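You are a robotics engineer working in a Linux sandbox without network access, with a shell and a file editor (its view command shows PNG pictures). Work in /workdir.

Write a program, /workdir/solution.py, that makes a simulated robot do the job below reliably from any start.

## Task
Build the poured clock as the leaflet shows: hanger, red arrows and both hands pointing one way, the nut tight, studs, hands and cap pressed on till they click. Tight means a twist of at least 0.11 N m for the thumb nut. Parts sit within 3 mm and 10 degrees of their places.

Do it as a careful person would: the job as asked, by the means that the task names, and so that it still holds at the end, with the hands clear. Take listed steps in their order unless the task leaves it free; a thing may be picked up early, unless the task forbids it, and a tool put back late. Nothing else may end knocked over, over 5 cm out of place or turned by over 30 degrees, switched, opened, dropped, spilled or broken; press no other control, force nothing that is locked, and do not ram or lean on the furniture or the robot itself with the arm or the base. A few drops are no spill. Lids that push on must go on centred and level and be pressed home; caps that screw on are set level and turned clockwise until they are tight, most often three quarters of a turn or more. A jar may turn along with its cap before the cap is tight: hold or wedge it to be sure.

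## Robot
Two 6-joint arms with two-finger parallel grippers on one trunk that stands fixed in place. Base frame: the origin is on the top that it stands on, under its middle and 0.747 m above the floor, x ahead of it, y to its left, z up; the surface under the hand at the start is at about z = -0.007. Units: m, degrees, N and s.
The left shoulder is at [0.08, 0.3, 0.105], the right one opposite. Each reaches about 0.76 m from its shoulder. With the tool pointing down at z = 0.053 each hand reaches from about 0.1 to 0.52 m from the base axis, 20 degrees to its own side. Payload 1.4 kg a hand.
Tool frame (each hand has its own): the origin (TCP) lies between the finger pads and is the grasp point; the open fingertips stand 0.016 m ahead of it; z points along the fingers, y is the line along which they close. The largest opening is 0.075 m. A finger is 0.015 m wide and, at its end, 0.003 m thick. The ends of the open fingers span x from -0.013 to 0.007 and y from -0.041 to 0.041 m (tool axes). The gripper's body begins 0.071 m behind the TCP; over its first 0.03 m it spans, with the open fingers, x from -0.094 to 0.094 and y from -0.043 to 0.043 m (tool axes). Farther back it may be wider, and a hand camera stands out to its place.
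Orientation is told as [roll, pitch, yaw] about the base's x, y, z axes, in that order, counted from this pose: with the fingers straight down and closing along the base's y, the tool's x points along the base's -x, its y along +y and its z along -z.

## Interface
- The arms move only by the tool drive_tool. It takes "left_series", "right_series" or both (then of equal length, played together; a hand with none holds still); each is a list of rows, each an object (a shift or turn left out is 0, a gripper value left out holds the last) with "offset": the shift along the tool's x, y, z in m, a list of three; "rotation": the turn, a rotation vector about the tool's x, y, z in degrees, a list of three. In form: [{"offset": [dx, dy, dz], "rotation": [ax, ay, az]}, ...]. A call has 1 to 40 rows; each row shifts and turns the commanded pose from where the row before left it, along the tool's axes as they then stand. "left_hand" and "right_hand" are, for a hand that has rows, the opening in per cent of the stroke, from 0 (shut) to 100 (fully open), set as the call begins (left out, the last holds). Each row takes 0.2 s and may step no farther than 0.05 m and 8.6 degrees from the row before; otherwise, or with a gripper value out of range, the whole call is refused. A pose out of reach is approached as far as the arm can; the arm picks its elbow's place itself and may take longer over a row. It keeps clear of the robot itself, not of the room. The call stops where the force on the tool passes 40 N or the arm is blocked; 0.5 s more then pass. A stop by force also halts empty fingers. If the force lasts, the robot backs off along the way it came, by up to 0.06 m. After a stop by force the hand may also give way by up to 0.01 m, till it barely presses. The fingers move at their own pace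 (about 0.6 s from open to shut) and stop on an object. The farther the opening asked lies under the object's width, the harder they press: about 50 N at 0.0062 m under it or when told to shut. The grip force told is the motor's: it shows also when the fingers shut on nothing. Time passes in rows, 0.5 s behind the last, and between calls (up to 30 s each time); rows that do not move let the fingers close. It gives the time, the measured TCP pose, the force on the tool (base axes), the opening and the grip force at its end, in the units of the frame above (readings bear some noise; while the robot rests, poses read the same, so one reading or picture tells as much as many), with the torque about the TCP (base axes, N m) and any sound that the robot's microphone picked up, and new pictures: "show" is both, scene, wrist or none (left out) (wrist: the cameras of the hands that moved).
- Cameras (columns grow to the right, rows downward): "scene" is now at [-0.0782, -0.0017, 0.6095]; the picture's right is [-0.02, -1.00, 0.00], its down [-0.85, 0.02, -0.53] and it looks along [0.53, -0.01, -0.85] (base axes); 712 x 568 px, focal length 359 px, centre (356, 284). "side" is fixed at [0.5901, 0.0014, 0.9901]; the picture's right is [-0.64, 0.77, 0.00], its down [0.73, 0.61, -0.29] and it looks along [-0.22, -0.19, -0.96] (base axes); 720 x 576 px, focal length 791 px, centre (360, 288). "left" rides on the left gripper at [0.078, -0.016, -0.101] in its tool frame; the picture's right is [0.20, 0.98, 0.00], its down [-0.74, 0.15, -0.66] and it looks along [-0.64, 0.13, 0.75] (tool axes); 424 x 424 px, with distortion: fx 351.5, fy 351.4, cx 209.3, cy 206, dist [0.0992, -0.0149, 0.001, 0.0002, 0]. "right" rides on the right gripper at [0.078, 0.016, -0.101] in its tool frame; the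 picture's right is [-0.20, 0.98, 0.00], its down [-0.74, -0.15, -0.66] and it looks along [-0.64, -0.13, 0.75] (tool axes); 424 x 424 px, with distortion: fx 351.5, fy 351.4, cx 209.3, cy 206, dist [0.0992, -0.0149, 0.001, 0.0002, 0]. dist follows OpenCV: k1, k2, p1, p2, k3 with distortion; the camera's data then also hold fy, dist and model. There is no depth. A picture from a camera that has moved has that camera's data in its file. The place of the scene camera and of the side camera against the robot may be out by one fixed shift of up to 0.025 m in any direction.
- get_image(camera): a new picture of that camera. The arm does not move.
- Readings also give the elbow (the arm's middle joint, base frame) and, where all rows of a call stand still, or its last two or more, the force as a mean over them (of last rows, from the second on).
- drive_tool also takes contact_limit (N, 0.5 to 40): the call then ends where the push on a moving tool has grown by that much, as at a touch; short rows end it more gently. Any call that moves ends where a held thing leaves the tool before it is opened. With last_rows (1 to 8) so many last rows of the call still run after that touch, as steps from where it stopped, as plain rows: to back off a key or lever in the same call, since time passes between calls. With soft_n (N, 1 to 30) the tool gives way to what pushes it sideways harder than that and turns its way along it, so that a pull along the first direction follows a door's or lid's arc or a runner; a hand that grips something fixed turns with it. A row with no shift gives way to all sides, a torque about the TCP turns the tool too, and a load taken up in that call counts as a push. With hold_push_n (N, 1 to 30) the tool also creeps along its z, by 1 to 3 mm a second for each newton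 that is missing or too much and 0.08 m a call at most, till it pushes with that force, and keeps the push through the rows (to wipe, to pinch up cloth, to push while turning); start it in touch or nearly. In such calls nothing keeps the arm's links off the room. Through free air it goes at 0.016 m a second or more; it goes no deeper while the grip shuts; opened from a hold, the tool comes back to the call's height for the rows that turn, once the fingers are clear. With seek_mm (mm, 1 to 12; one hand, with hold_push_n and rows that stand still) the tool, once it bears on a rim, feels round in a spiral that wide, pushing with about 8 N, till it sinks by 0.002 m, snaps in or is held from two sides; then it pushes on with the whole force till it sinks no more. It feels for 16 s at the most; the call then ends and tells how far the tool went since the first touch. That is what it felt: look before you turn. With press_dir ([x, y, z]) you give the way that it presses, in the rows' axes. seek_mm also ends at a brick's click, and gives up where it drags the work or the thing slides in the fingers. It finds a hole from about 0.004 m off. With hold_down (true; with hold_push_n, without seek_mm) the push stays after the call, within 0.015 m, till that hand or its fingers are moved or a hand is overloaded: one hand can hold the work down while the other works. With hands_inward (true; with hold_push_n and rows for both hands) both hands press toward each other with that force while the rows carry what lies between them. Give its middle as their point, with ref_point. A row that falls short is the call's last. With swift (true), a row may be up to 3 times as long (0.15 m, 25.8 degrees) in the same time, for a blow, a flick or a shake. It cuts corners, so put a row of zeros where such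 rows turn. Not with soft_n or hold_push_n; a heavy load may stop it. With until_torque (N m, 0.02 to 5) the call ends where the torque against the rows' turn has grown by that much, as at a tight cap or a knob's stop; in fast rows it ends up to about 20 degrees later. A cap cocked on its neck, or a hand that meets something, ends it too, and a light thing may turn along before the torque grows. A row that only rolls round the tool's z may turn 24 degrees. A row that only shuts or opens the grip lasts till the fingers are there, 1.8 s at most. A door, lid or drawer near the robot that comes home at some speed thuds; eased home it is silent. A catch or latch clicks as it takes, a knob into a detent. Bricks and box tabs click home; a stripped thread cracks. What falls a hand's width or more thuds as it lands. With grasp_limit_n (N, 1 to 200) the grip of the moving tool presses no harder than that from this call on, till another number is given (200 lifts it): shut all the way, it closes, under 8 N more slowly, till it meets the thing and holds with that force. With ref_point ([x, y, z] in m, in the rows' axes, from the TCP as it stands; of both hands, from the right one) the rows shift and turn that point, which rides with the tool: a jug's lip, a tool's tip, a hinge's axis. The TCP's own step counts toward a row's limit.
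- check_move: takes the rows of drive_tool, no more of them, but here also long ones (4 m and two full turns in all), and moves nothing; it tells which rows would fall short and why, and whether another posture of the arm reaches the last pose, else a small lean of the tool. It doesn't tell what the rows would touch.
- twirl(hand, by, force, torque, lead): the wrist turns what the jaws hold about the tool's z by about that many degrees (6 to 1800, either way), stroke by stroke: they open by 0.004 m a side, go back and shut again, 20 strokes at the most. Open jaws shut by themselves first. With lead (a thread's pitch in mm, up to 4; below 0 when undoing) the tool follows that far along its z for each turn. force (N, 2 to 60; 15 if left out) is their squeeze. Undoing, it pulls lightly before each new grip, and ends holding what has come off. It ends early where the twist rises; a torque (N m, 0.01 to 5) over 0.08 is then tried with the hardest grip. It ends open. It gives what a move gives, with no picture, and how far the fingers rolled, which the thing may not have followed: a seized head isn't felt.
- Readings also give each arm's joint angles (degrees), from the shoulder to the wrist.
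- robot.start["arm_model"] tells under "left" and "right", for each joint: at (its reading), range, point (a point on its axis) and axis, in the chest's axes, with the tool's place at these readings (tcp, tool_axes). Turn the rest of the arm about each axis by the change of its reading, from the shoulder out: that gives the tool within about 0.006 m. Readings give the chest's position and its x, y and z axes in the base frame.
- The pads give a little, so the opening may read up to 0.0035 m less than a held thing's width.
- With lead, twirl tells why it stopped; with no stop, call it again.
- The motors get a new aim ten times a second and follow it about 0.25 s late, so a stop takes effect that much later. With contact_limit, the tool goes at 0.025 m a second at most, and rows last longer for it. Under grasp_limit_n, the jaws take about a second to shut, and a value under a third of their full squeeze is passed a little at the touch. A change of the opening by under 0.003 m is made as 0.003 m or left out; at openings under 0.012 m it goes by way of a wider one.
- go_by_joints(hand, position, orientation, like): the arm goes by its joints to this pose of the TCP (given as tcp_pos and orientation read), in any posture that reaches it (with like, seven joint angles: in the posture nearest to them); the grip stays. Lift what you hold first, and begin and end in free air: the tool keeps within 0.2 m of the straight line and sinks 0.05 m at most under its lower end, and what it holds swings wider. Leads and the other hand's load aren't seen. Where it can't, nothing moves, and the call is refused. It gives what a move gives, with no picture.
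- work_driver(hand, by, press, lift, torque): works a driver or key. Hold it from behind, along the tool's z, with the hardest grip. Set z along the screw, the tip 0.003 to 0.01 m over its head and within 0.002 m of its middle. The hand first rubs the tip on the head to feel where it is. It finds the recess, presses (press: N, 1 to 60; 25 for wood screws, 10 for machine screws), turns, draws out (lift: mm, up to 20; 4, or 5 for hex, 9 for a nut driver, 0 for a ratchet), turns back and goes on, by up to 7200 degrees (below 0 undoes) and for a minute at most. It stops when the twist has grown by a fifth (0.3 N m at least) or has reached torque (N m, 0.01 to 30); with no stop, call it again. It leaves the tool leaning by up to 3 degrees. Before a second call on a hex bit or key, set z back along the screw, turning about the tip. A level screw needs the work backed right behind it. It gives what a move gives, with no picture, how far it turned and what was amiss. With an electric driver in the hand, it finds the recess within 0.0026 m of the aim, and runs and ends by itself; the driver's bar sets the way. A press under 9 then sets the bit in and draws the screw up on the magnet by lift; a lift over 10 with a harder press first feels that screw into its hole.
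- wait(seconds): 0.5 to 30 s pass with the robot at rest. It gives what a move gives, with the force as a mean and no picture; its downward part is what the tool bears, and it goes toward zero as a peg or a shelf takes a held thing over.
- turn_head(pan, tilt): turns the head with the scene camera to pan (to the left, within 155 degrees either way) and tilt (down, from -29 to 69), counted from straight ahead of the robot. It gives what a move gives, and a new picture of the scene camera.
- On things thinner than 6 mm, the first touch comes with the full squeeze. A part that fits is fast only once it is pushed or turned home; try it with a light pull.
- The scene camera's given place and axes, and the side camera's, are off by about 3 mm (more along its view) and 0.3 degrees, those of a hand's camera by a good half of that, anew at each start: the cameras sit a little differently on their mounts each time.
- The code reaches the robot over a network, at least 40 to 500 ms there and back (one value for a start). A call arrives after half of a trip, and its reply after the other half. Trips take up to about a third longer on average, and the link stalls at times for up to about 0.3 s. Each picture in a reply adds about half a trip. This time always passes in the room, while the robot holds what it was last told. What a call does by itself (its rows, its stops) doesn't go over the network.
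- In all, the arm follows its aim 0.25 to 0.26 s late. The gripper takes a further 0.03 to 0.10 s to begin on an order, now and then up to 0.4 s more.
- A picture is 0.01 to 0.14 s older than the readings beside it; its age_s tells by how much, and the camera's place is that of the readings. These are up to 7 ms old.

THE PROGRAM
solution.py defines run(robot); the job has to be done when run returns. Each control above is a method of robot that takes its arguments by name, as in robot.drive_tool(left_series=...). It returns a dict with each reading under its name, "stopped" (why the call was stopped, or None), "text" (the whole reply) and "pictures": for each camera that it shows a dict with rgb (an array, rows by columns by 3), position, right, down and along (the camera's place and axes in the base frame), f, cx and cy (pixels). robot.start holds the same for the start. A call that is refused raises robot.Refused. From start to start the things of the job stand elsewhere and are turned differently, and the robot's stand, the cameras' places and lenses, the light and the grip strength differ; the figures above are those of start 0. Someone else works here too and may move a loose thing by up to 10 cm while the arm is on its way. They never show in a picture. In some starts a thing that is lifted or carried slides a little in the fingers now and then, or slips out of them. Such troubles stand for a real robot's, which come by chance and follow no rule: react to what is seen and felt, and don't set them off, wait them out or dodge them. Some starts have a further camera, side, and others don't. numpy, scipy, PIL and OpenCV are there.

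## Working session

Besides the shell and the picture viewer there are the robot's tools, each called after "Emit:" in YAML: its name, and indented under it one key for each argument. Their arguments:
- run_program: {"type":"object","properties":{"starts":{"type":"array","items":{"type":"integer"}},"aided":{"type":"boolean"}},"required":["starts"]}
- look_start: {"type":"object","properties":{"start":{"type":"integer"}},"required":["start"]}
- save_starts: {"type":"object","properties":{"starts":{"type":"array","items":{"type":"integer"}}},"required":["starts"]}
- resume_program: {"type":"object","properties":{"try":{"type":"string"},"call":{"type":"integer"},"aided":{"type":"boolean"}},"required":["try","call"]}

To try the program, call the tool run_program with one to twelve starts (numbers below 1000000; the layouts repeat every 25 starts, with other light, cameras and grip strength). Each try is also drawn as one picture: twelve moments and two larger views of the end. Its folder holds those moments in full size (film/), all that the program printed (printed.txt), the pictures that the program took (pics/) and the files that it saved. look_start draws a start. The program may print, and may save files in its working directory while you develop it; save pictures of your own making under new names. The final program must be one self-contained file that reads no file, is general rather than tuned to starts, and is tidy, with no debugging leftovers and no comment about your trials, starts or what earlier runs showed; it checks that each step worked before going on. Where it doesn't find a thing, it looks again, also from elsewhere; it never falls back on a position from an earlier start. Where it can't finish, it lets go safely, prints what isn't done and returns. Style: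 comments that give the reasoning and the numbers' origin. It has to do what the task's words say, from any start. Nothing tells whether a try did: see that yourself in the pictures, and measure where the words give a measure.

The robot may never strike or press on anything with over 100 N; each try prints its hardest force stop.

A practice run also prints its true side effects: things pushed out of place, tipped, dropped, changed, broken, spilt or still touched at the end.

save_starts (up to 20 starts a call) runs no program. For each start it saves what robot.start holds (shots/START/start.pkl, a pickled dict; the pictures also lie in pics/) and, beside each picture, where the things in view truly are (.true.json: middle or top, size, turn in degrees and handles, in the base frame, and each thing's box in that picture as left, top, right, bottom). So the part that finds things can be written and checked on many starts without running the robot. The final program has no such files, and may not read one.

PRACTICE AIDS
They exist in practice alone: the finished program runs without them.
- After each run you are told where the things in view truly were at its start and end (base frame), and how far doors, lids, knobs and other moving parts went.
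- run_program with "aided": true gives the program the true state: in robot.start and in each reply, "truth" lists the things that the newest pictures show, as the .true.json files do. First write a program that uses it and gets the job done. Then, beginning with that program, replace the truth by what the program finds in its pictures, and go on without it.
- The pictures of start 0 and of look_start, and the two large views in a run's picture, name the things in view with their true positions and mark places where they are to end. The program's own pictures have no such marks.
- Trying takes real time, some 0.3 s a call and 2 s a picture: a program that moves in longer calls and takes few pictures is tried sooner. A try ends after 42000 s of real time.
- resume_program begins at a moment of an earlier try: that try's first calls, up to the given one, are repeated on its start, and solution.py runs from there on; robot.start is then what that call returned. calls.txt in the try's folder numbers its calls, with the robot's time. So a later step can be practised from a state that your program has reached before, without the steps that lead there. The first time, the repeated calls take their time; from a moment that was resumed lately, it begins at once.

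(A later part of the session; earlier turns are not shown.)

```bash
cd /workdir; ls src dev | head -100; wc src/*.py; cat src/i_planning.py
```

```text
dev:
E
G
L
S
__pycache__
armfit.py
avg_side.py
bc.py
bc0.pkl
bc11.pkl
bc15.pkl
bc19.pkl
bc20.pkl
bc5.pkl
bs.py
bs2.py
build.py
cam.py
ck.py
clr.py
colors.py
dialC.pkl
dialba.py
e.py
ed.py
far.py
final_v1.py
fing.py
fingba.py
fingba2.py
geo.pkl
geo.py
geoba.py
geoq.pkl
gr.py
hooks.py
k1.py
k2.py
k3.py
k4.py
kd.py
ke.py
ki.py
kin.py
lay.py
lf.py
live.py
m1.py
m10.py
m11.py
m12.py
m2.py
m3.py
m4.py
m5.py
m6.py
m7.py
m8.py
m9.py
masks.pkl
mo.py
mont.py
mv.py
mv2.py
off.py
old_handling.py
ov.py
ov2.py
p_j4.py
prog.py
r1.py
r2.py
resume.txt
rl.py
runs.py
s4.py
s5.py
step.pkl
step.py
step2.py
step3.py
t1.py
t_ba.py
t_cls.py
t_cm.py
t_dial.py
t_gam.py
t_gold.py
t_head.py
t_id.py
t_id2.py
t_ly.py
t_map.py
t_map2.py
t_plan.py
t_self.py
t_self2.py
t_shaft.py
t_spin.py
   146    755   5063 src/a_base.py
   261   1621  12840 src/b_shapes.py
   111    506   4382 src/c_belief.py
   296   2160  17184 src/d_vision.py
   270   1887  15191 src/e_arm.py
   202   1334  11583 src/f_world.py
   216   1421  11991 src/g_motion.py
   240   1466  13058 src/h_search.py
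   320   2440  19010 src/i_planning.py
   419   2612  21976 src/j_handling.py
   162    771   7604 src/k_job.py
  2643  16973 139882 total
# ------------------------------------------------------------------ choosing grips

# For each part: its width between the pads, and the height on it at which it is held.
HOLDS = {"movement": (56, 10.5), "hanger": (22, -1.2), "rubber washer": (24, -0.3),
         "dial": (5, 2.5), "steel washer": (20, -1), "thumb nut": (22.5, 3), "stud": (12, 11),
         "hour hand": (15, 4.8), "minute hand": (15, 4.8), "cap": (12, 6), "board": (24, 14.5)}
TURNS = turn(Z, np.arange(0, 360, 10) * DEG)
REGRASP = 4                             # the cost of setting a part down to take it anew
ASKEW = np.sin(11 * DEG)                # pads that slant more don't square a part up
FAR = 655                               # from an arm's axis, where the usual grips grow unsure
MOST_PULL = 42                          # the board may end 50 mm out of place
RIM_WAY = 38                            # the fingers come at the dial's rim from this far
RIM_DROP = 9.5                          # and this far over it, to keep the lower one off the table


def gap_for(name):
    """The opening with which the fingers go round a part."""
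    return HOLDS[name][0] + (27 if name == "dial" else 11)


def pinch(height, leans):
    """Tool poses that have a point of the z axis 3.5 mm inside the fingers' lowest corner."""
    point = np.zeros(np.shape(leans) + (6,))
    point[..., X], point[..., Z] = np.clip(1.5 + 3 * np.sin(2 * leans), -0.5, 4), FINGER[0, 0] - 3.5
    tools = leaning(0, leans) @ twist(-point)
    tools[..., Z, 3] += height + 2 * np.cos(leans)
    return tools


def grips(name):
    """Tool poses in a part's axes, and their costs when turned about its axis by TURNS."""
    if name == "dial":
        # It is wider than the stroke, so it is pinched at its rim with the hand on its side.
        skews, sides = grid((-20, 0, 20, 35), (-1, 1)).T
        tools = (shift(-68, 0, 2.5) @ leaning(-skews * sides * DEG, np.pi / 2)
                 @ turn(Z, sides * np.pi / 2))
        return tools, np.outer(((skews - 4) / 25) ** 2, np.ones(len(TURNS)))
    tools = pinch(HOLDS[name][1], np.r_[-40:40:4, 40:66:2] * DEG)
    ways = np.zeros(len(TURNS))
    if name in KNOBS:
        # One that has fallen over is taken and set down with the hand leaning opposite ways.
        # The fingertips' corners then have to stay within both its side and its end.
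        leans = np.outer([-1, 1], np.r_[42:66:3, 70:125:10, 129:151:3, 165]).ravel() * DEG
        over = leaning(0, leans)
        corners = apply(over, np.array([[-4, 0, 16.5], [7, 0, 16.5]]))
        over[:, X, 3] = np.sign(leans) * (5.2 - abs(corners[..., X]).max(1))
        over[:, Z, 3] = np.where(abs(leans) < 95 * DEG, HOLDS[name][1] - 4.5 - corners[..., Z].min(1),
                                 SHAPES[name].corners[:, Z].max() - 1 - corners[..., Z].max(1))
        return np.r_[tools, over], np.repeat([0, 2], [len(tools), len(over)])[:, None] + ways
    if name == "movement":
        ways[np.arange(len(TURNS)) % 9 > 0] = np.inf
    elif name == "hanger":              # by its edges, beside the hole or clear of the movement
        ways[1:] = np.inf
        places = [shift(y=y) @ TURNS[way] for y in (4, 41) for way in (9, 27)]
        return (np.concatenate([place @ tools for place in places]),
                np.repeat([0, 0, 1.5, 1.5], len(tools))[:, None] + ways)
    elif name.endswith("hand"):         # one finger would stand over the blade
        ways = 1.2 * (abs(TURNS[:, 0, 0]) > 0.6)
    return tools, np.tile(ways, (len(tools), 1))


def rim_tip(angle):
    return shift(-75) @ turn(Y, angle) @ shift(75, 0, RIM_DROP)


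def attitudes(name, taking):
    """How a grip may be tipped against a part that lies free, with the costs."""
    if name == "dial":                  # so steep that the gripper's body clears the table
        return [(rim_tip(angle), (2 * angle) ** 4) for angle in DEG * np.arange(13, 36, 3)]
    options, middle = [(np.eye(4), 0)], HOLDS[name][1]
    if taking and middle < 3.5:         # off its pedestal, the fingers can't reach below it
        options.append((shift(z=3.5 - middle), 14 if middle < -0.5 else 6))
    if taking and name in PRESSED + ("thumb nut",):
        # Rolled, the hand reaches farther, but may have to take the part anew.
        options += [(shift(z=middle + (angle / 32) ** 2) @ turn(X, angle * DEG) @ shift(z=-middle),
                     3 + (angle / 12) ** 2 + REGRASP * (abs(angle) > 8))
                    for angle in ((-8, 8) if name in KNOBS else np.r_[-44:-7:6, 8:45:6])]
    return options


def on_blade(part, tools):
    """Whether an open finger would stand on the blade of a clock hand."""
    if not part.name.endswith("hand"):
        return False
    x, y, z = np.moveaxis(apply(tools, finger_points(gap_for(part.name))[:24]), -1, 0)
    return ((abs(x) < 8) & (y > 6) & (z < 1.8)).any(-1)


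def topples(lying):
    """A knob that is to lie on its side may be let go of on its edge; it settles by itself."""
    return [(inv(lying) @ shift(z=6 + abs(angle) / 10) @ turn(Y, angle * DEG) @ shift(z=-6) @ lying,
             abs(angle) / 12) for angle in range(-24, 25, 12)]


class Station:
    """A place where a part is taken up or set down, turned by any of TURNS. The part has to
    go straight up or down below the height top, and is let go of under the height end;
    the hand makes for the height aim."""

    def __init__(self, parent, local, tips, top=0.0, end=1.2, aim=-2.0, lying=np.eye(4)):
        self.parent, self.local, self.lying = parent, local, lying
        self.top, self.end, self.aim = top, end, aim
        self.tips, self.tip_costs = (np.array(each) for each in zip(*tips))
        self.poses = local @ TURNS @ lying
        # The hand's heading for [way of the grip, turn of the part].
        steps = np.arange(len(TURNS))
        self.heading = (steps[:, None] * (lying[Z, Z] > 0.5) + steps) % len(TURNS)
        self.barred = np.zeros(len(TURNS))          # inf where the part can't lie so
        self.onward = np.zeros(len(TURNS))          # the cost of the rest of its way
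        self.is_seat = False


class Planner(Finder):
    def awkwardness(self, arm, relief, tools, gap, lift, spare=3 * DEG):
        """Cost of working at these tool poses and up to lift over them; inf if impossible."""
        flat = tools.reshape(-1, 4, 4)
        cost = np.full(len(flat), np.inf)
        # Where the camera or the gripper's back would be under the table, nothing else counts.
        backs = apply(flat, np.array([[100, 0, -90], [-93, 0, -71]]))[..., Z].min(1)
        some = np.flatnonzero(backs > self.table.pose[Z, 3])
        joints = arm.joints_at(np.array([flat[some], raised(flat[some], lift)]))
        room = np.minimum(joint_room(joints), np.nan_to_num(joints[..., 2]) - STRAIGHT).min(0)
        fine = room > spare
        if fine.any():
            flat, joints, room = flat[some[fine]], joints[0, fine], room[fine]
            crowding = relief.crowding(arm, flat, gap)
            cost[some[fine]] = (np.where(crowding >= BLOCKED, np.inf, 0.7 * crowding)
                                + 4 * np.exp((STRAIGHT - joints[:, 2]) / (16 * DEG))
                                + 2 * np.exp(-room / (5 * DEG)) + 0.1 * (joints[:, 4:] ** 2).sum(1)
                                + 2 * (1 + flat[:, Z, Z]))
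        return cost.reshape(tools.shape[:-2])

    def station_costs(self, arm, relief, part, station, tools, spare=3 * DEG):
        """Costs of the grips at a station as [grip, heading, tip]."""
        low = (station.end if station.top else 0) + 2.5 * (part is arm.held)
        tools = raised(station.parent.pose @ station.poses[:, None] @ station.tips
                       @ tools[:, None, None], low)
        gap = gap_for(part.name)
        cost = self.awkwardness(arm, relief, tools, gap, station.top + 10 - low, spare)
        if part.name == "dial":
            cost = np.maximum(cost, self.awkwardness(arm, relief, tools @ shift(z=-RIM_WAY),
                                                     gap, 20, spare))
        if station.is_seat and part.name in PRESSED:
            # To press, the soft wrist is aimed far inward, where the camera would meet the arm's foot.
            cost += np.interp(norm((tools @ arm.camera.local)[..., :2, 3] - arm.axis, axis=-1), (120, 190), (4, 0))
        return cost + station.tip_costs

    def station_of(self, part):
        """Where the part is now."""
        top = 50 if part.name == "dial" else 0 if part.root is part else 7
        on_movement = part.within(self.kit["movement"])[:3, 3]
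        if part.name != "movement" and norm(on_movement[:2]) < 6:
            top = SHAFT[-1][1] - on_movement[Z]
        return Station(part, np.eye(4), attitudes(part.name, True), top, 0)

    def free_spots(self, part):
        """Clear places on the table: between the arms, and in easy reach of each."""
        relief, floor = self.relief(self.arms[0], [part]), self.table.pose[Z, 3]
        room = Relief.CELL * cv2.distanceTransform(np.uint8(relief.heights[0] < floor + 1),
                                                   cv2.DIST_L2, 5)[::5, ::5]
        points = Relief.ORIGIN + 5 * Relief.CELL * np.argwhere(room >= 0)
        room = room.ravel() - norm(part.shape.corners[:, :2], axis=1).max()
        merit, spots = np.where(room > 15, np.minimum(room, 80), -np.inf), []
        for wish in [(280, 0)] * 2 + [(330, 330), (330, -330)] * 2:
            best = np.argmax(merit - 0.25 * norm(points - wish, axis=1))
            spots.append(points[best])
            merit[norm(points - points[best], axis=1) < 110] = -np.inf
        return spots

    def rests(self, part, seat):
        """Where the part can be set down on its way, to be taken with another grip or hand."""
        tips = attitudes(part.name, False)
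        if part.name == "dial":
            return [Station(self.table, raised(self.kit["puck"].within(self.table), 35), tips, 0, 3)]
        if part.name == "hanger":       # it can't be taken off the table, and won't lie on a post
            rest = Station(seat.parent, seat.local, tips, seat.top, seat.end, seat.aim)
            rest.barred[abs(TURNS[:, 0, :2]).max(1) < 0.9] = np.inf
            return [rest]
        if part.name.endswith("washer"):
            return [Station(self.kit["board"], shift(*ON_BOARD[part.name][:2], 18), tips, 7, 3, 0)]
        ways = resting_poses(part)[:1 if tilt_of(part.pose) < 0.7 and part.root.parent is self.table else 2]
        ways = [(ways[0], tips)] + [(lying, topples(lying)) for way in ways[1:]
                                    for lying in (way, way @ turn(Z, np.pi))]
        return [Station(self.table, shift(*spot), tips, lying=lying)
                for spot in self.free_spots(part) for lying, tips in ways]

    def plan(self, part, seats, detour=False):
        """The stations on the part's way with their onward costs, by value iteration, and
        the best first grip as its cost, its arm and its pose in the part's axes."""
        tools, own = grips(part.name)
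        reliefs = [self.relief(arm, [part]) for arm in self.arms]

        def costs(station):             # [arm, grip, heading, tip]
            return np.array([self.station_costs(arm, relief, part, station, tools)
                             for arm, relief in zip(self.arms, reliefs)])

        def carried():                  # [arm, grip, way]
            return own + np.min([(table + station.onward).min(-1)
                                 for station, table in tables.items()], 0)

        here = self.station_of(part)
        poses = TURNS[:, None] @ here.tips @ tools[:, None, None]
        first = costs(here) + np.where(on_blade(part, poses), np.inf, 0)
        tables = {seat: costs(seat).min(-1)[..., seat.heading] for seat in seats}
        if detour or (first + carried()[..., None]).min() > first.min() + REGRASP + 4:
            rests = self.rests(part, seats[0])
            for rest in rests:
                rest.onward[:] = np.inf
                tables[rest] = costs(rest).min(-1)[..., rest.heading]
            for _ in range(3):
                onward = REGRASP + carried()[..., None]
                for rest in rests:
                    rest.onward = rest.barred + (tables[rest] + onward).min((0, 1, 2))
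        total = first + carried()[..., None]

        def likeness(pose):
            return np.exp(-(norm(poses[..., :3, :3] - pose[:3, :3], axis=(3, 4)) / 0.4) ** 2)

        for arm, tool in self.failed:
            total[self.arms.index(arm)] += 3 * likeness(inv(part.pose) @ tool)
        for tries in range(200):        # near the robot, its own check has the last word
            side, grip, way, tip = np.unravel_index(total.argmin(), total.shape)
            arm, tool = self.arms[side], part.pose @ poses[grip, way, tip]
            if total.min() == np.inf or isinstance(part.parent, Arm):
                break
            self.make_way_for(arm)
            around = [shift(*step) for step in circle(12 if tries < 20 else 4, corners=4)] + [shift(z=11)]
            before = shift(z=-RIM_WAY * (part.name == "dial"))
            if arm.allows(arm.joints_at(np.r_[[tool @ before], around @ tool])):
                break
            if arm.opening > gap_for(part.name) + 4:    # the check goes by the present opening
                arm.set_opening(gap_for(part.name))
                continue
            total[side] += likeness(pose)
            total[side, grip, way, tip] = np.inf
        if total.min() == np.inf and len(tables) == len(seats):
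            return self.plan(part, seats, detour=True)
        log("plan", part.name, self.arms[side].name, "lean", round(tilt_of(tools[grip] @ DOWN) / DEG), "way", way, "tip", tip, "cost", total.min().round(1), "pick", first.min().round(1), len(tables), "stations")  #dev
        return list(tables), total.min(), arm, inv(part.pose) @ tool

    def plan_scoop(self, knob):
        """Far out, the camera looks so flatly that it tells a knob's distance poorly, and the
        hand may have to roll to reach it. So the knob is taken like a ball, however it lies, with
        the lower finger down at its foot. Gives the arm and the grip, if there is one."""
        rolls, leans = grid(np.arange(-45, 46, 3), np.arange(-42, 58, 3)).T * DEG
        middle = apply(knob.pose, np.array([[0, 0, 9 if knob.name == "stud" else 5]]))[0]
        tools = shift(*middle) @ turn(Z, np.c_[0:360:6] * DEG) @ turn(X, rolls) @ pinch(0, leans)
        gap, foot = gap_for(knob.name), apply(knob.pose, knob.shape.corners)[:, Z].min()
        rise = foot + 1.3 - apply(tools, finger_points(gap)[:12])[..., Z].min(-1)
        tools[..., Z, 3] += rise
        # The pads widen backward, so too far is better than too short.
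        tools[..., :2, 3] += tools[..., :2, Z] * np.clip(1 - rise / 2, 1, 3)[..., None]
        own = (rolls / (12 * DEG)) ** 2 + rise + 3 * abs(tools[..., :3, Y] @ knob.pose[:3, Z])
        costs = np.array([own + self.awkwardness(arm, self.relief(arm, [knob]), tools, gap, 10)
                          for arm in self.arms])
        side, way, tip = np.unravel_index(costs.argmin(), costs.shape)
        log("plan scoop", rolls[tip] / DEG, leans[tip] / DEG, rise[way, tip].round(1), costs.min().round(1))  #dev
        return costs.min() < np.inf and (self.arms[side], inv(knob.pose) @ tools[way, tip])

    def plan_pull(self, part):
        """The arm, its grip on the board's middle bar, and the clear way along the table that
        brings a part on the board nearest to it."""
        board = self.kit["board"]
        arm = min(self.arms, key=lambda arm: norm(part.pose[:2, 3] - arm.axis))
        inward = arm.axis - part.pose[:2, 3]
        others = self.relief(arm, [thing for thing in self.things if thing.root is board])
        top = apply(board.pose, at_height(grid(range(-90, 91, 10), range(-110, 111, 10)), 6))
        lengths, angles = grid(np.linspace(0, MOST_PULL, 6), np.arange(-60, 61, 15) * DEG).T
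        ways = lengths[:, None] * turn(Z, angles + np.arctan2(inward[Y], inward[X]))[:, :3, X]
        touching = top[:, Z] < others.height(top + ways[:, None], 1)
        gains = lengths * np.cos(angles) * (touching <= touching[0]).all(1)
        way = ways[gains.argmax()]
        grips = np.concatenate([shift(x, -30) @ TURNS[side] @ pinch(14.5, np.r_[-40:60:4] * DEG)
                                for x in (-60, -20, 20, 60) for side in (0, 18)])
        tools, gap = board.pose @ grips, gap_for(board.name)
        cost = (self.awkwardness(arm, self.relief(arm), tools, gap, 15)
                + self.awkwardness(arm, others, shift(*way) @ tools, gap, 15))
        log("plan pull", way, gains.max(), cost.min())  #dev
        return gains.max() > 10 and cost.min() < np.inf and (arm, grips[cost.argmin()], way)

    def choose_place(self, arm, stations):
        """The best station for the held part as it truly sits in the fingers, and the pose
        in the axes of the station's parent to which it is brought."""
        part = arm.held
        grip, relief = inv(part.within(arm)), self.relief(arm)
        ahead = -grip[:2, 3] if part.name == "dial" else [grip[Y, Y], -grip[X, Y]]
        way = round(np.arctan2(ahead[Y], ahead[X]) / (10 * DEG)) % len(TURNS)
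        askew = part.name != "dial" and abs(grip[Z, Y]) > ASKEW
        best = np.inf, None, None
        for station in stations:
            if askew and station.is_seat:
                continue
            heading = station.heading[way]
            cost = station.onward[:, None] + self.station_costs(
                arm, relief, part, station, (TURNS[-way] @ grip)[None], 0.3 * DEG)[0, heading]
            step, tip = np.unravel_index(cost.argmin(), cost.shape)
            if cost.min() < best[0]:
                best = (cost.min(), station,
                        station.poses[heading[step]] @ station.tips[tip] @ TURNS[-way])
        return best[1:]

    def seats(self, part):
        """Where the part belongs; a stud may go into any free hole."""
        z, *heights = SEATS[part.name]
        level = [(turn(Y, 10 * DEG * (part.name == "dial")), 0)]    # as tipped as its hole allows
        if part.name == "movement":
            seats = [Station(self.kit["holder"], shift(z=z), level, 6.2, *heights)]
        elif part.name == "stud":
            holes = [TURNS[k] @ shift(0, 60, z) for k in (0, 9, 18, 27)]
            taken = [stud.local[:2, 3] for stud in self.studs if stud in self.done]
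            seats = [Station(self.kit["dial"], hole, level, 4.6, *heights) for hole in holes
                     if all(norm(hole[:2, 3] - other) > 10 for other in taken)]
        else:
            # Screwing the nut down drags these two clockwise by a few degrees.
            ahead = turn(Z, {"hanger": 4, "dial": 3}.get(part.name, 0) * DEG)
            seats = [Station(self.kit["movement"], shift(z=z) @ ahead, level, SHAFT[-1][1] - z, *heights)]
        for seat in seats:
            seat.is_seat = True
            seat.onward[1:] = 0 if part.name in ROUND else np.inf
        return seats
```

```bash
cd /workdir; cat src/h_search.py; python -c "import pyflakes; print('pyflakes ok')"; python -c "import pylint; print('pylint ok')"
```

```text
# ------------------------------------------------------------------ finding the kit

BIG = ("holder", "board", "dial", "movement")       # the head camera can make these out
PANS = (0, 40, -40)                                 # together these views take in the table


class Finder(Mover):
    def __init__(self, robot):
        super().__init__(robot)
        self.kit = {name: self.new(name) for name in SHAPES if name != "stud"}
        self.studs = [self.new("stud") for _ in range(4)]
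        for name, (x, y, angle) in ON_BOARD.items():
            self.kit[name].put(self.kit["board"], shift(x, y, 18) @ turn(Z, angle),
                               doubt(0.6, 0.15, 0.3, 1))
        self.specks = []                # places where a small part may be: odds against, name, point
        self.tried = []                 # and the places that have been looked at for nothing
        self.failed = []                # arms and tool poses with which taking the part went wrong
        self.done = []                  # the parts that are in their places
        self.pulled = False             # the board has been pulled nearer
        self.unsure = False             # something went wrong, so things may have moved

    def calibrate_camera(self, arm):
        """The fingers' outline tells how the camera sits on the gripper."""
        picture = self.picture(arm)
        fingers = Thing(self.belief, "fingers", finger_outline(arm.opening))
        fingers.put(arm, np.eye(4), doubt(0.05, 0.05))
        log_picture(self, picture)  #dev
        picture.clear[:] = 1
        return self.fit(picture, fingers)

    def head_picture(self, pan, tilt=52):
        self.head.loosen(doubt(0, 0, 0.05, 0.03))
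        return self.picture(None, self.robot.turn_head(pan=pan, tilt=tilt)["pictures"]["scene"])

    def look(self, arm):
        """A hand's camera sees the dial that it holds edge on, so the head looks too."""
        seen = set()
        if arm.held is self.kit["dial"]:
            x, y, _ = arm.held.middle
            pan, tilt = np.arctan2([y, 570], [x + 80, np.hypot(x + 80, y)]) / DEG
            seen = self.observe(self.head_picture(5 * round(pan / 5), min(5 * round(tilt / 5), 65)), BIG[:3])
        return seen | super().look(arm)

    def survey(self):
        """Finds everything. Both hands look at the big things, which calibrates the arms."""
        for arm in self.arms:
            self.calibrate_camera(arm)
            arm.drive(self.route(arm, PARKED, STROKE)[0], 24)
            self.calibrate_camera(arm)
        pictures = [self.head_picture(pan) for pan in PANS]
        big, sure = [self.kit[name] for name in BIG], set()
        for picture, thing in itertools.product(pictures, big + [self.kit["leaflet"]]):
            if not thing.parent:
                self.find(picture, thing)
        self.note_walls(pictures)
        for arm, (thing, roll) in itertools.product(self.arms, zip(big, (0, 50, -50, 0))):
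            if thing.parent and (norm(thing.pose[:2, 3] - arm.axis) < 620 or thing is big[0]):
                seen = self.view(thing.pose[:3, 3], 270, roll=roll, arms=[arm])
                sure |= {other for other in big if other in seen and self.read_arrow(self.last, other)}
        for thing in big:
            if thing not in sure:
                self.locate(thing)
        self.note_walls(pictures)       # again, as the head camera's shift is known by now
        self.note_puck()
        for picture, knob in itertools.product(pictures, (self.studs[0], self.kit["cap"])):
            self.note_specks(picture, knob)
        log("specks", [(round(a, 1), b, c.round()) for a, b, c in self.specks])  #dev
        for knob in self.studs + [self.kit["cap"]]:
            with contextlib.suppress(Trouble):      # it is looked for again when it is needed
                self.locate(knob)
        log_truth(*big)  #dev

    def note_puck(self):
        """The dial lies on a puck, which it hides."""
        self.kit["puck"].put(self.kit["dial"], shift(z=-35), doubt(2))
        self.kit["puck"].hand_over(self.table)

    def confirm(self, thing, arm=None):
        """Whether a close view, first from where that arm is, shows the thing in its place."""
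        for slant in (None, 35, 55)[0 if arm else 1:]:
            seen = (self.view(thing.middle, 270 if thing.name in BIG else 175, slant) if slant
                    else self.look(arm))
            if thing in seen and self.read_arrow(self.last, thing):
                return True
        return False

    def lookouts(self, near):
        """Pictures from ever farther afield: round a point, by the head, all over the table."""
        views = [(near, distance, 30) for distance in (230, 400) if near is not None] + [None]
        views += [(thing.middle * (1 + 60 / norm(thing.middle)), 250, 20)       # hidden from the head
                  for thing in self.placed() if thing.name in BIG and thing.root is thing]
        for reach, angles in ((150, (-90, -45, 0, 45, 90)), (480, (-45, 0, 45, 90))):
            views += [([*arm.axis + reach * turn(Z, arm.side * angle * DEG)[:2, X], 0], 400, 30, 0, [arm])
                      for arm in self.arms for angle in angles]
        for view in views:
            if view is None:
                for arm in self.arms:
                    self.park(arm)
                yield from map(self.head_picture, PANS)
            else:
                self.view(*view)
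                if self.last:
                    yield self.last

    def locate(self, thing):
        """Makes sure of where a thing is: someone may have moved it, or it may have fallen."""
        if thing.root is not thing:
            self.locate(thing.root)
        may_topple = thing.name in KNOBS and thing.root is not self.kit["holder"]
        self.sought = thing
        in_place, self.sought = thing.parent and not may_topple and self.confirm(thing), None
        if in_place:
            return
        near, thing.parent = thing.middle if thing.parent else None, None
        if near is not None:
            self.specks, self.tried = [(0, thing.name, near)] * may_topple, []
        if self.try_specks(thing):
            return
        for picture in self.lookouts(near):
            if thing.name not in BIG:
                self.note_specks(picture, thing)
                if self.try_specks(thing):
                    return
            elif self.find(picture, thing) and self.confirm(thing):
                if thing.name == "dial":
                    self.note_puck()
                log_truth(thing)  #dev
                return
            thing.parent = None
        raise Trouble(f"the {thing.name} is nowhere to be seen")

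    def find_specks(self, picture, thing):
        """Patches of a small part's colour and size that nothing known accounts for: the odds
        against each, and its place."""
        relief, view, placed = self.relief(), inv(picture.camera.pose), self.placed()
        known = np.concatenate([apply(pose, other.shape.spots[
            (other.shape.spots[:, 3] == thing.shape.spots[0, 3]) & (other.shape.spots[:, 4] > 0), :3])
            for other, pose in placed.items()])
        known = picture.project(apply(view, known))
        robot = self.robot_shape()
        for hull in self.arm_hulls(self.arms[0])[:3] + self.arm_hulls(self.arms[1])[:3]:
            robot.solid(hull)
        blockers = [(robot, np.eye(4))] + [(other.shape, pose) for other, pose in placed.items()
                                           if other.name == "leaflet"]
        for pixel, area in zip(*picture.patches(thing)):
            ray = picture.on_level(np.tile(pixel, (23, 1)), self.table.pose[Z, 3] + np.c_[52:6:-2])
            # It may lie on anything that the ray passes closely over, or on the table behind.
            ground = relief.height(ray, 0)
            likely = np.diff(ray[:, Z] - 9.1 < ground, prepend=0) > 0
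            likely[-1] = ground[-1] < self.table.pose[Z, 3] + 1
            for point in ray[likely]:
                scale = picture.focal[0] / apply(view, point[None])[0, Z]
                size = area / scale ** 2 / ConvexHull(thing.shape.corners[:, :2]).volume / 1.27
                if (0.08 < size < 3.5 and norm(point) < 1100
                        and (norm(known - pixel, axis=1) > 6 * scale + 3).all()
                        and not hidden(point[None], picture.camera.pose[:3, 3], blockers)):
                    yield abs(np.log(size)) + min((point - ray[-1])[Z] / 16, 1), point

    def note_specks(self, picture, thing):
        for odds, point in self.find_specks(picture, thing):
            odds += 1.5 * sum(norm(point - place) < 14 for place in self.tried)
            if odds < 3.3:
                self.specks.append((odds, thing.name, point))

    def speck_near(self, thing, point, within):
        """The place of a patch like the thing in the newest picture, if one is near the point."""
        specks = [(odds + norm(place - point) / 10, *place)
                  for odds, place in (self.find_specks(self.last, thing) if self.last else [])
                  if norm(place - point) < within and odds < 2]
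        return specks and min(specks)[1:]

    def try_specks(self, thing):
        """Looks at the likeliest places. A drop of paint can pass for a knob from one side,
        and a knob on its side for an upright one, so a look from elsewhere decides."""
        for _ in range(10):
            specks = [speck for speck in self.specks if speck[1] == thing.name]
            if not specks:
                break
            point = min(specks, key=lambda speck: speck[0])[2]
            self.specks = [speck for speck in self.specks
                           if speck[1] != thing.name or norm(speck[2] - point) > 14]
            self.view(point, 170, 25)
            if place := self.speck_near(thing, point, 25):
                favours = self.identify(thing, np.array(place))
            if thing.parent:
                point, thing.parent = thing.middle, None
                for slant, roll in ((65, 60), (45, -60)):       # the first may show it in shadow
                    self.view(point, 140, slant, roll)
                    if self.last:
                        self.identify(thing, point, favours)
                    if thing.parent:
                        log_truth(thing)  #dev
                        return True
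                    if not self.speck_near(thing, point, 8):
                        break
            self.tried.append(point)
        return False

    def tell_ends(self, knob):
        """Only from its side can one see which way round a knob lies."""
        point, axis, parent = knob.middle, knob.pose[:3, Z], knob.parent
        local, knob.parent = knob.within(parent), None
        self.view(point, 150, 25, across=axis)
        if self.last:
            self.identify(knob, point)
        if not knob.parent:
            knob.put(parent, local, doubt(1.5, 0.15, 0.3, 10, local))
        log_truth(knob)  #dev

    def identify(self, thing, point, favours=0.0):
        """Places the thing if the newest picture shows it in line with the point, lying in any
        way. Gives how much worse than the best each of the ways fits."""
        pixel = self.last.project(apply(inv(self.last.camera.pose), point[None]))
        (parent, z), choices = self.support(point, thing), []
        for lying in resting_poses(thing):
            middle = apply(lying, thing.shape.middle[None])[0]
            place = upright(inv(parent.pose) @ shift(*self.last.on_level(pixel, z + middle[Z])[0, :2], z))
            any_way = thing.name in ROUND and abs(lying[Z, Z]) > 0.5
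            sigmas = doubt(np.ptp(thing.shape.corners[:, Y]) / 7, 0.15, 0.3, 0 if any_way else 15, lying)
            choices += [(parent, place @ turn(Z, angle * DEG) @ shift(*-middle[:2]) @ lying, sigmas)
                        for angle in range(0, 360, 360 if any_way else 30)]
        # Seen end on, a lying knob looks like one that stands, as most do.
        standing = np.r_[0.12, np.zeros(len(choices) - 2), 0.08] if thing.name in KNOBS else 0
        merits = self.try_poses(self.last, thing, choices, favours + standing)
        if merits.max() < (1.6 if thing.name in KNOBS else 1.05):
            thing.parent = None
        return np.maximum(merits - merits.max(), -0.3)

    def support(self, point, without):
        """What a small thing at this place lies on, and the height of that."""
        best = self.table, self.table.pose[Z, 3]
        for thing, pose in self.placed().items():
            if thing.name in BIG + ("puck",) and thing is not without and thing.rests_on(self.table):
                for planes, corners in thing.shape.solids:
                    top = corners[:, Z].max()
                    inside = planes @ [*apply(inv(pose), point[None])[0, :2], top - 1, 1]
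                    wide = np.ptp(corners[:, :2], axis=0).min() > 20
                    if wide and inside.max() < 0 and pose[Z, 3] + top > best[1]:
                        best = thing, pose[Z, 3] + top
        return bestTraceback (most recent call last):
  File "<string>", line 1, in <module>
    import pyflakes; print('pyflakes ok')
    ^^^^^^^^^^^^^^^
ModuleNotFoundError: No module named 'pyflakes'
Traceback (most recent call last):
  File "<string>", line 1, in <module>
    import pylint; print('pylint ok')
    ^^^^^^^^^^^^^
ModuleNotFoundError: No module named 'pylint'
```

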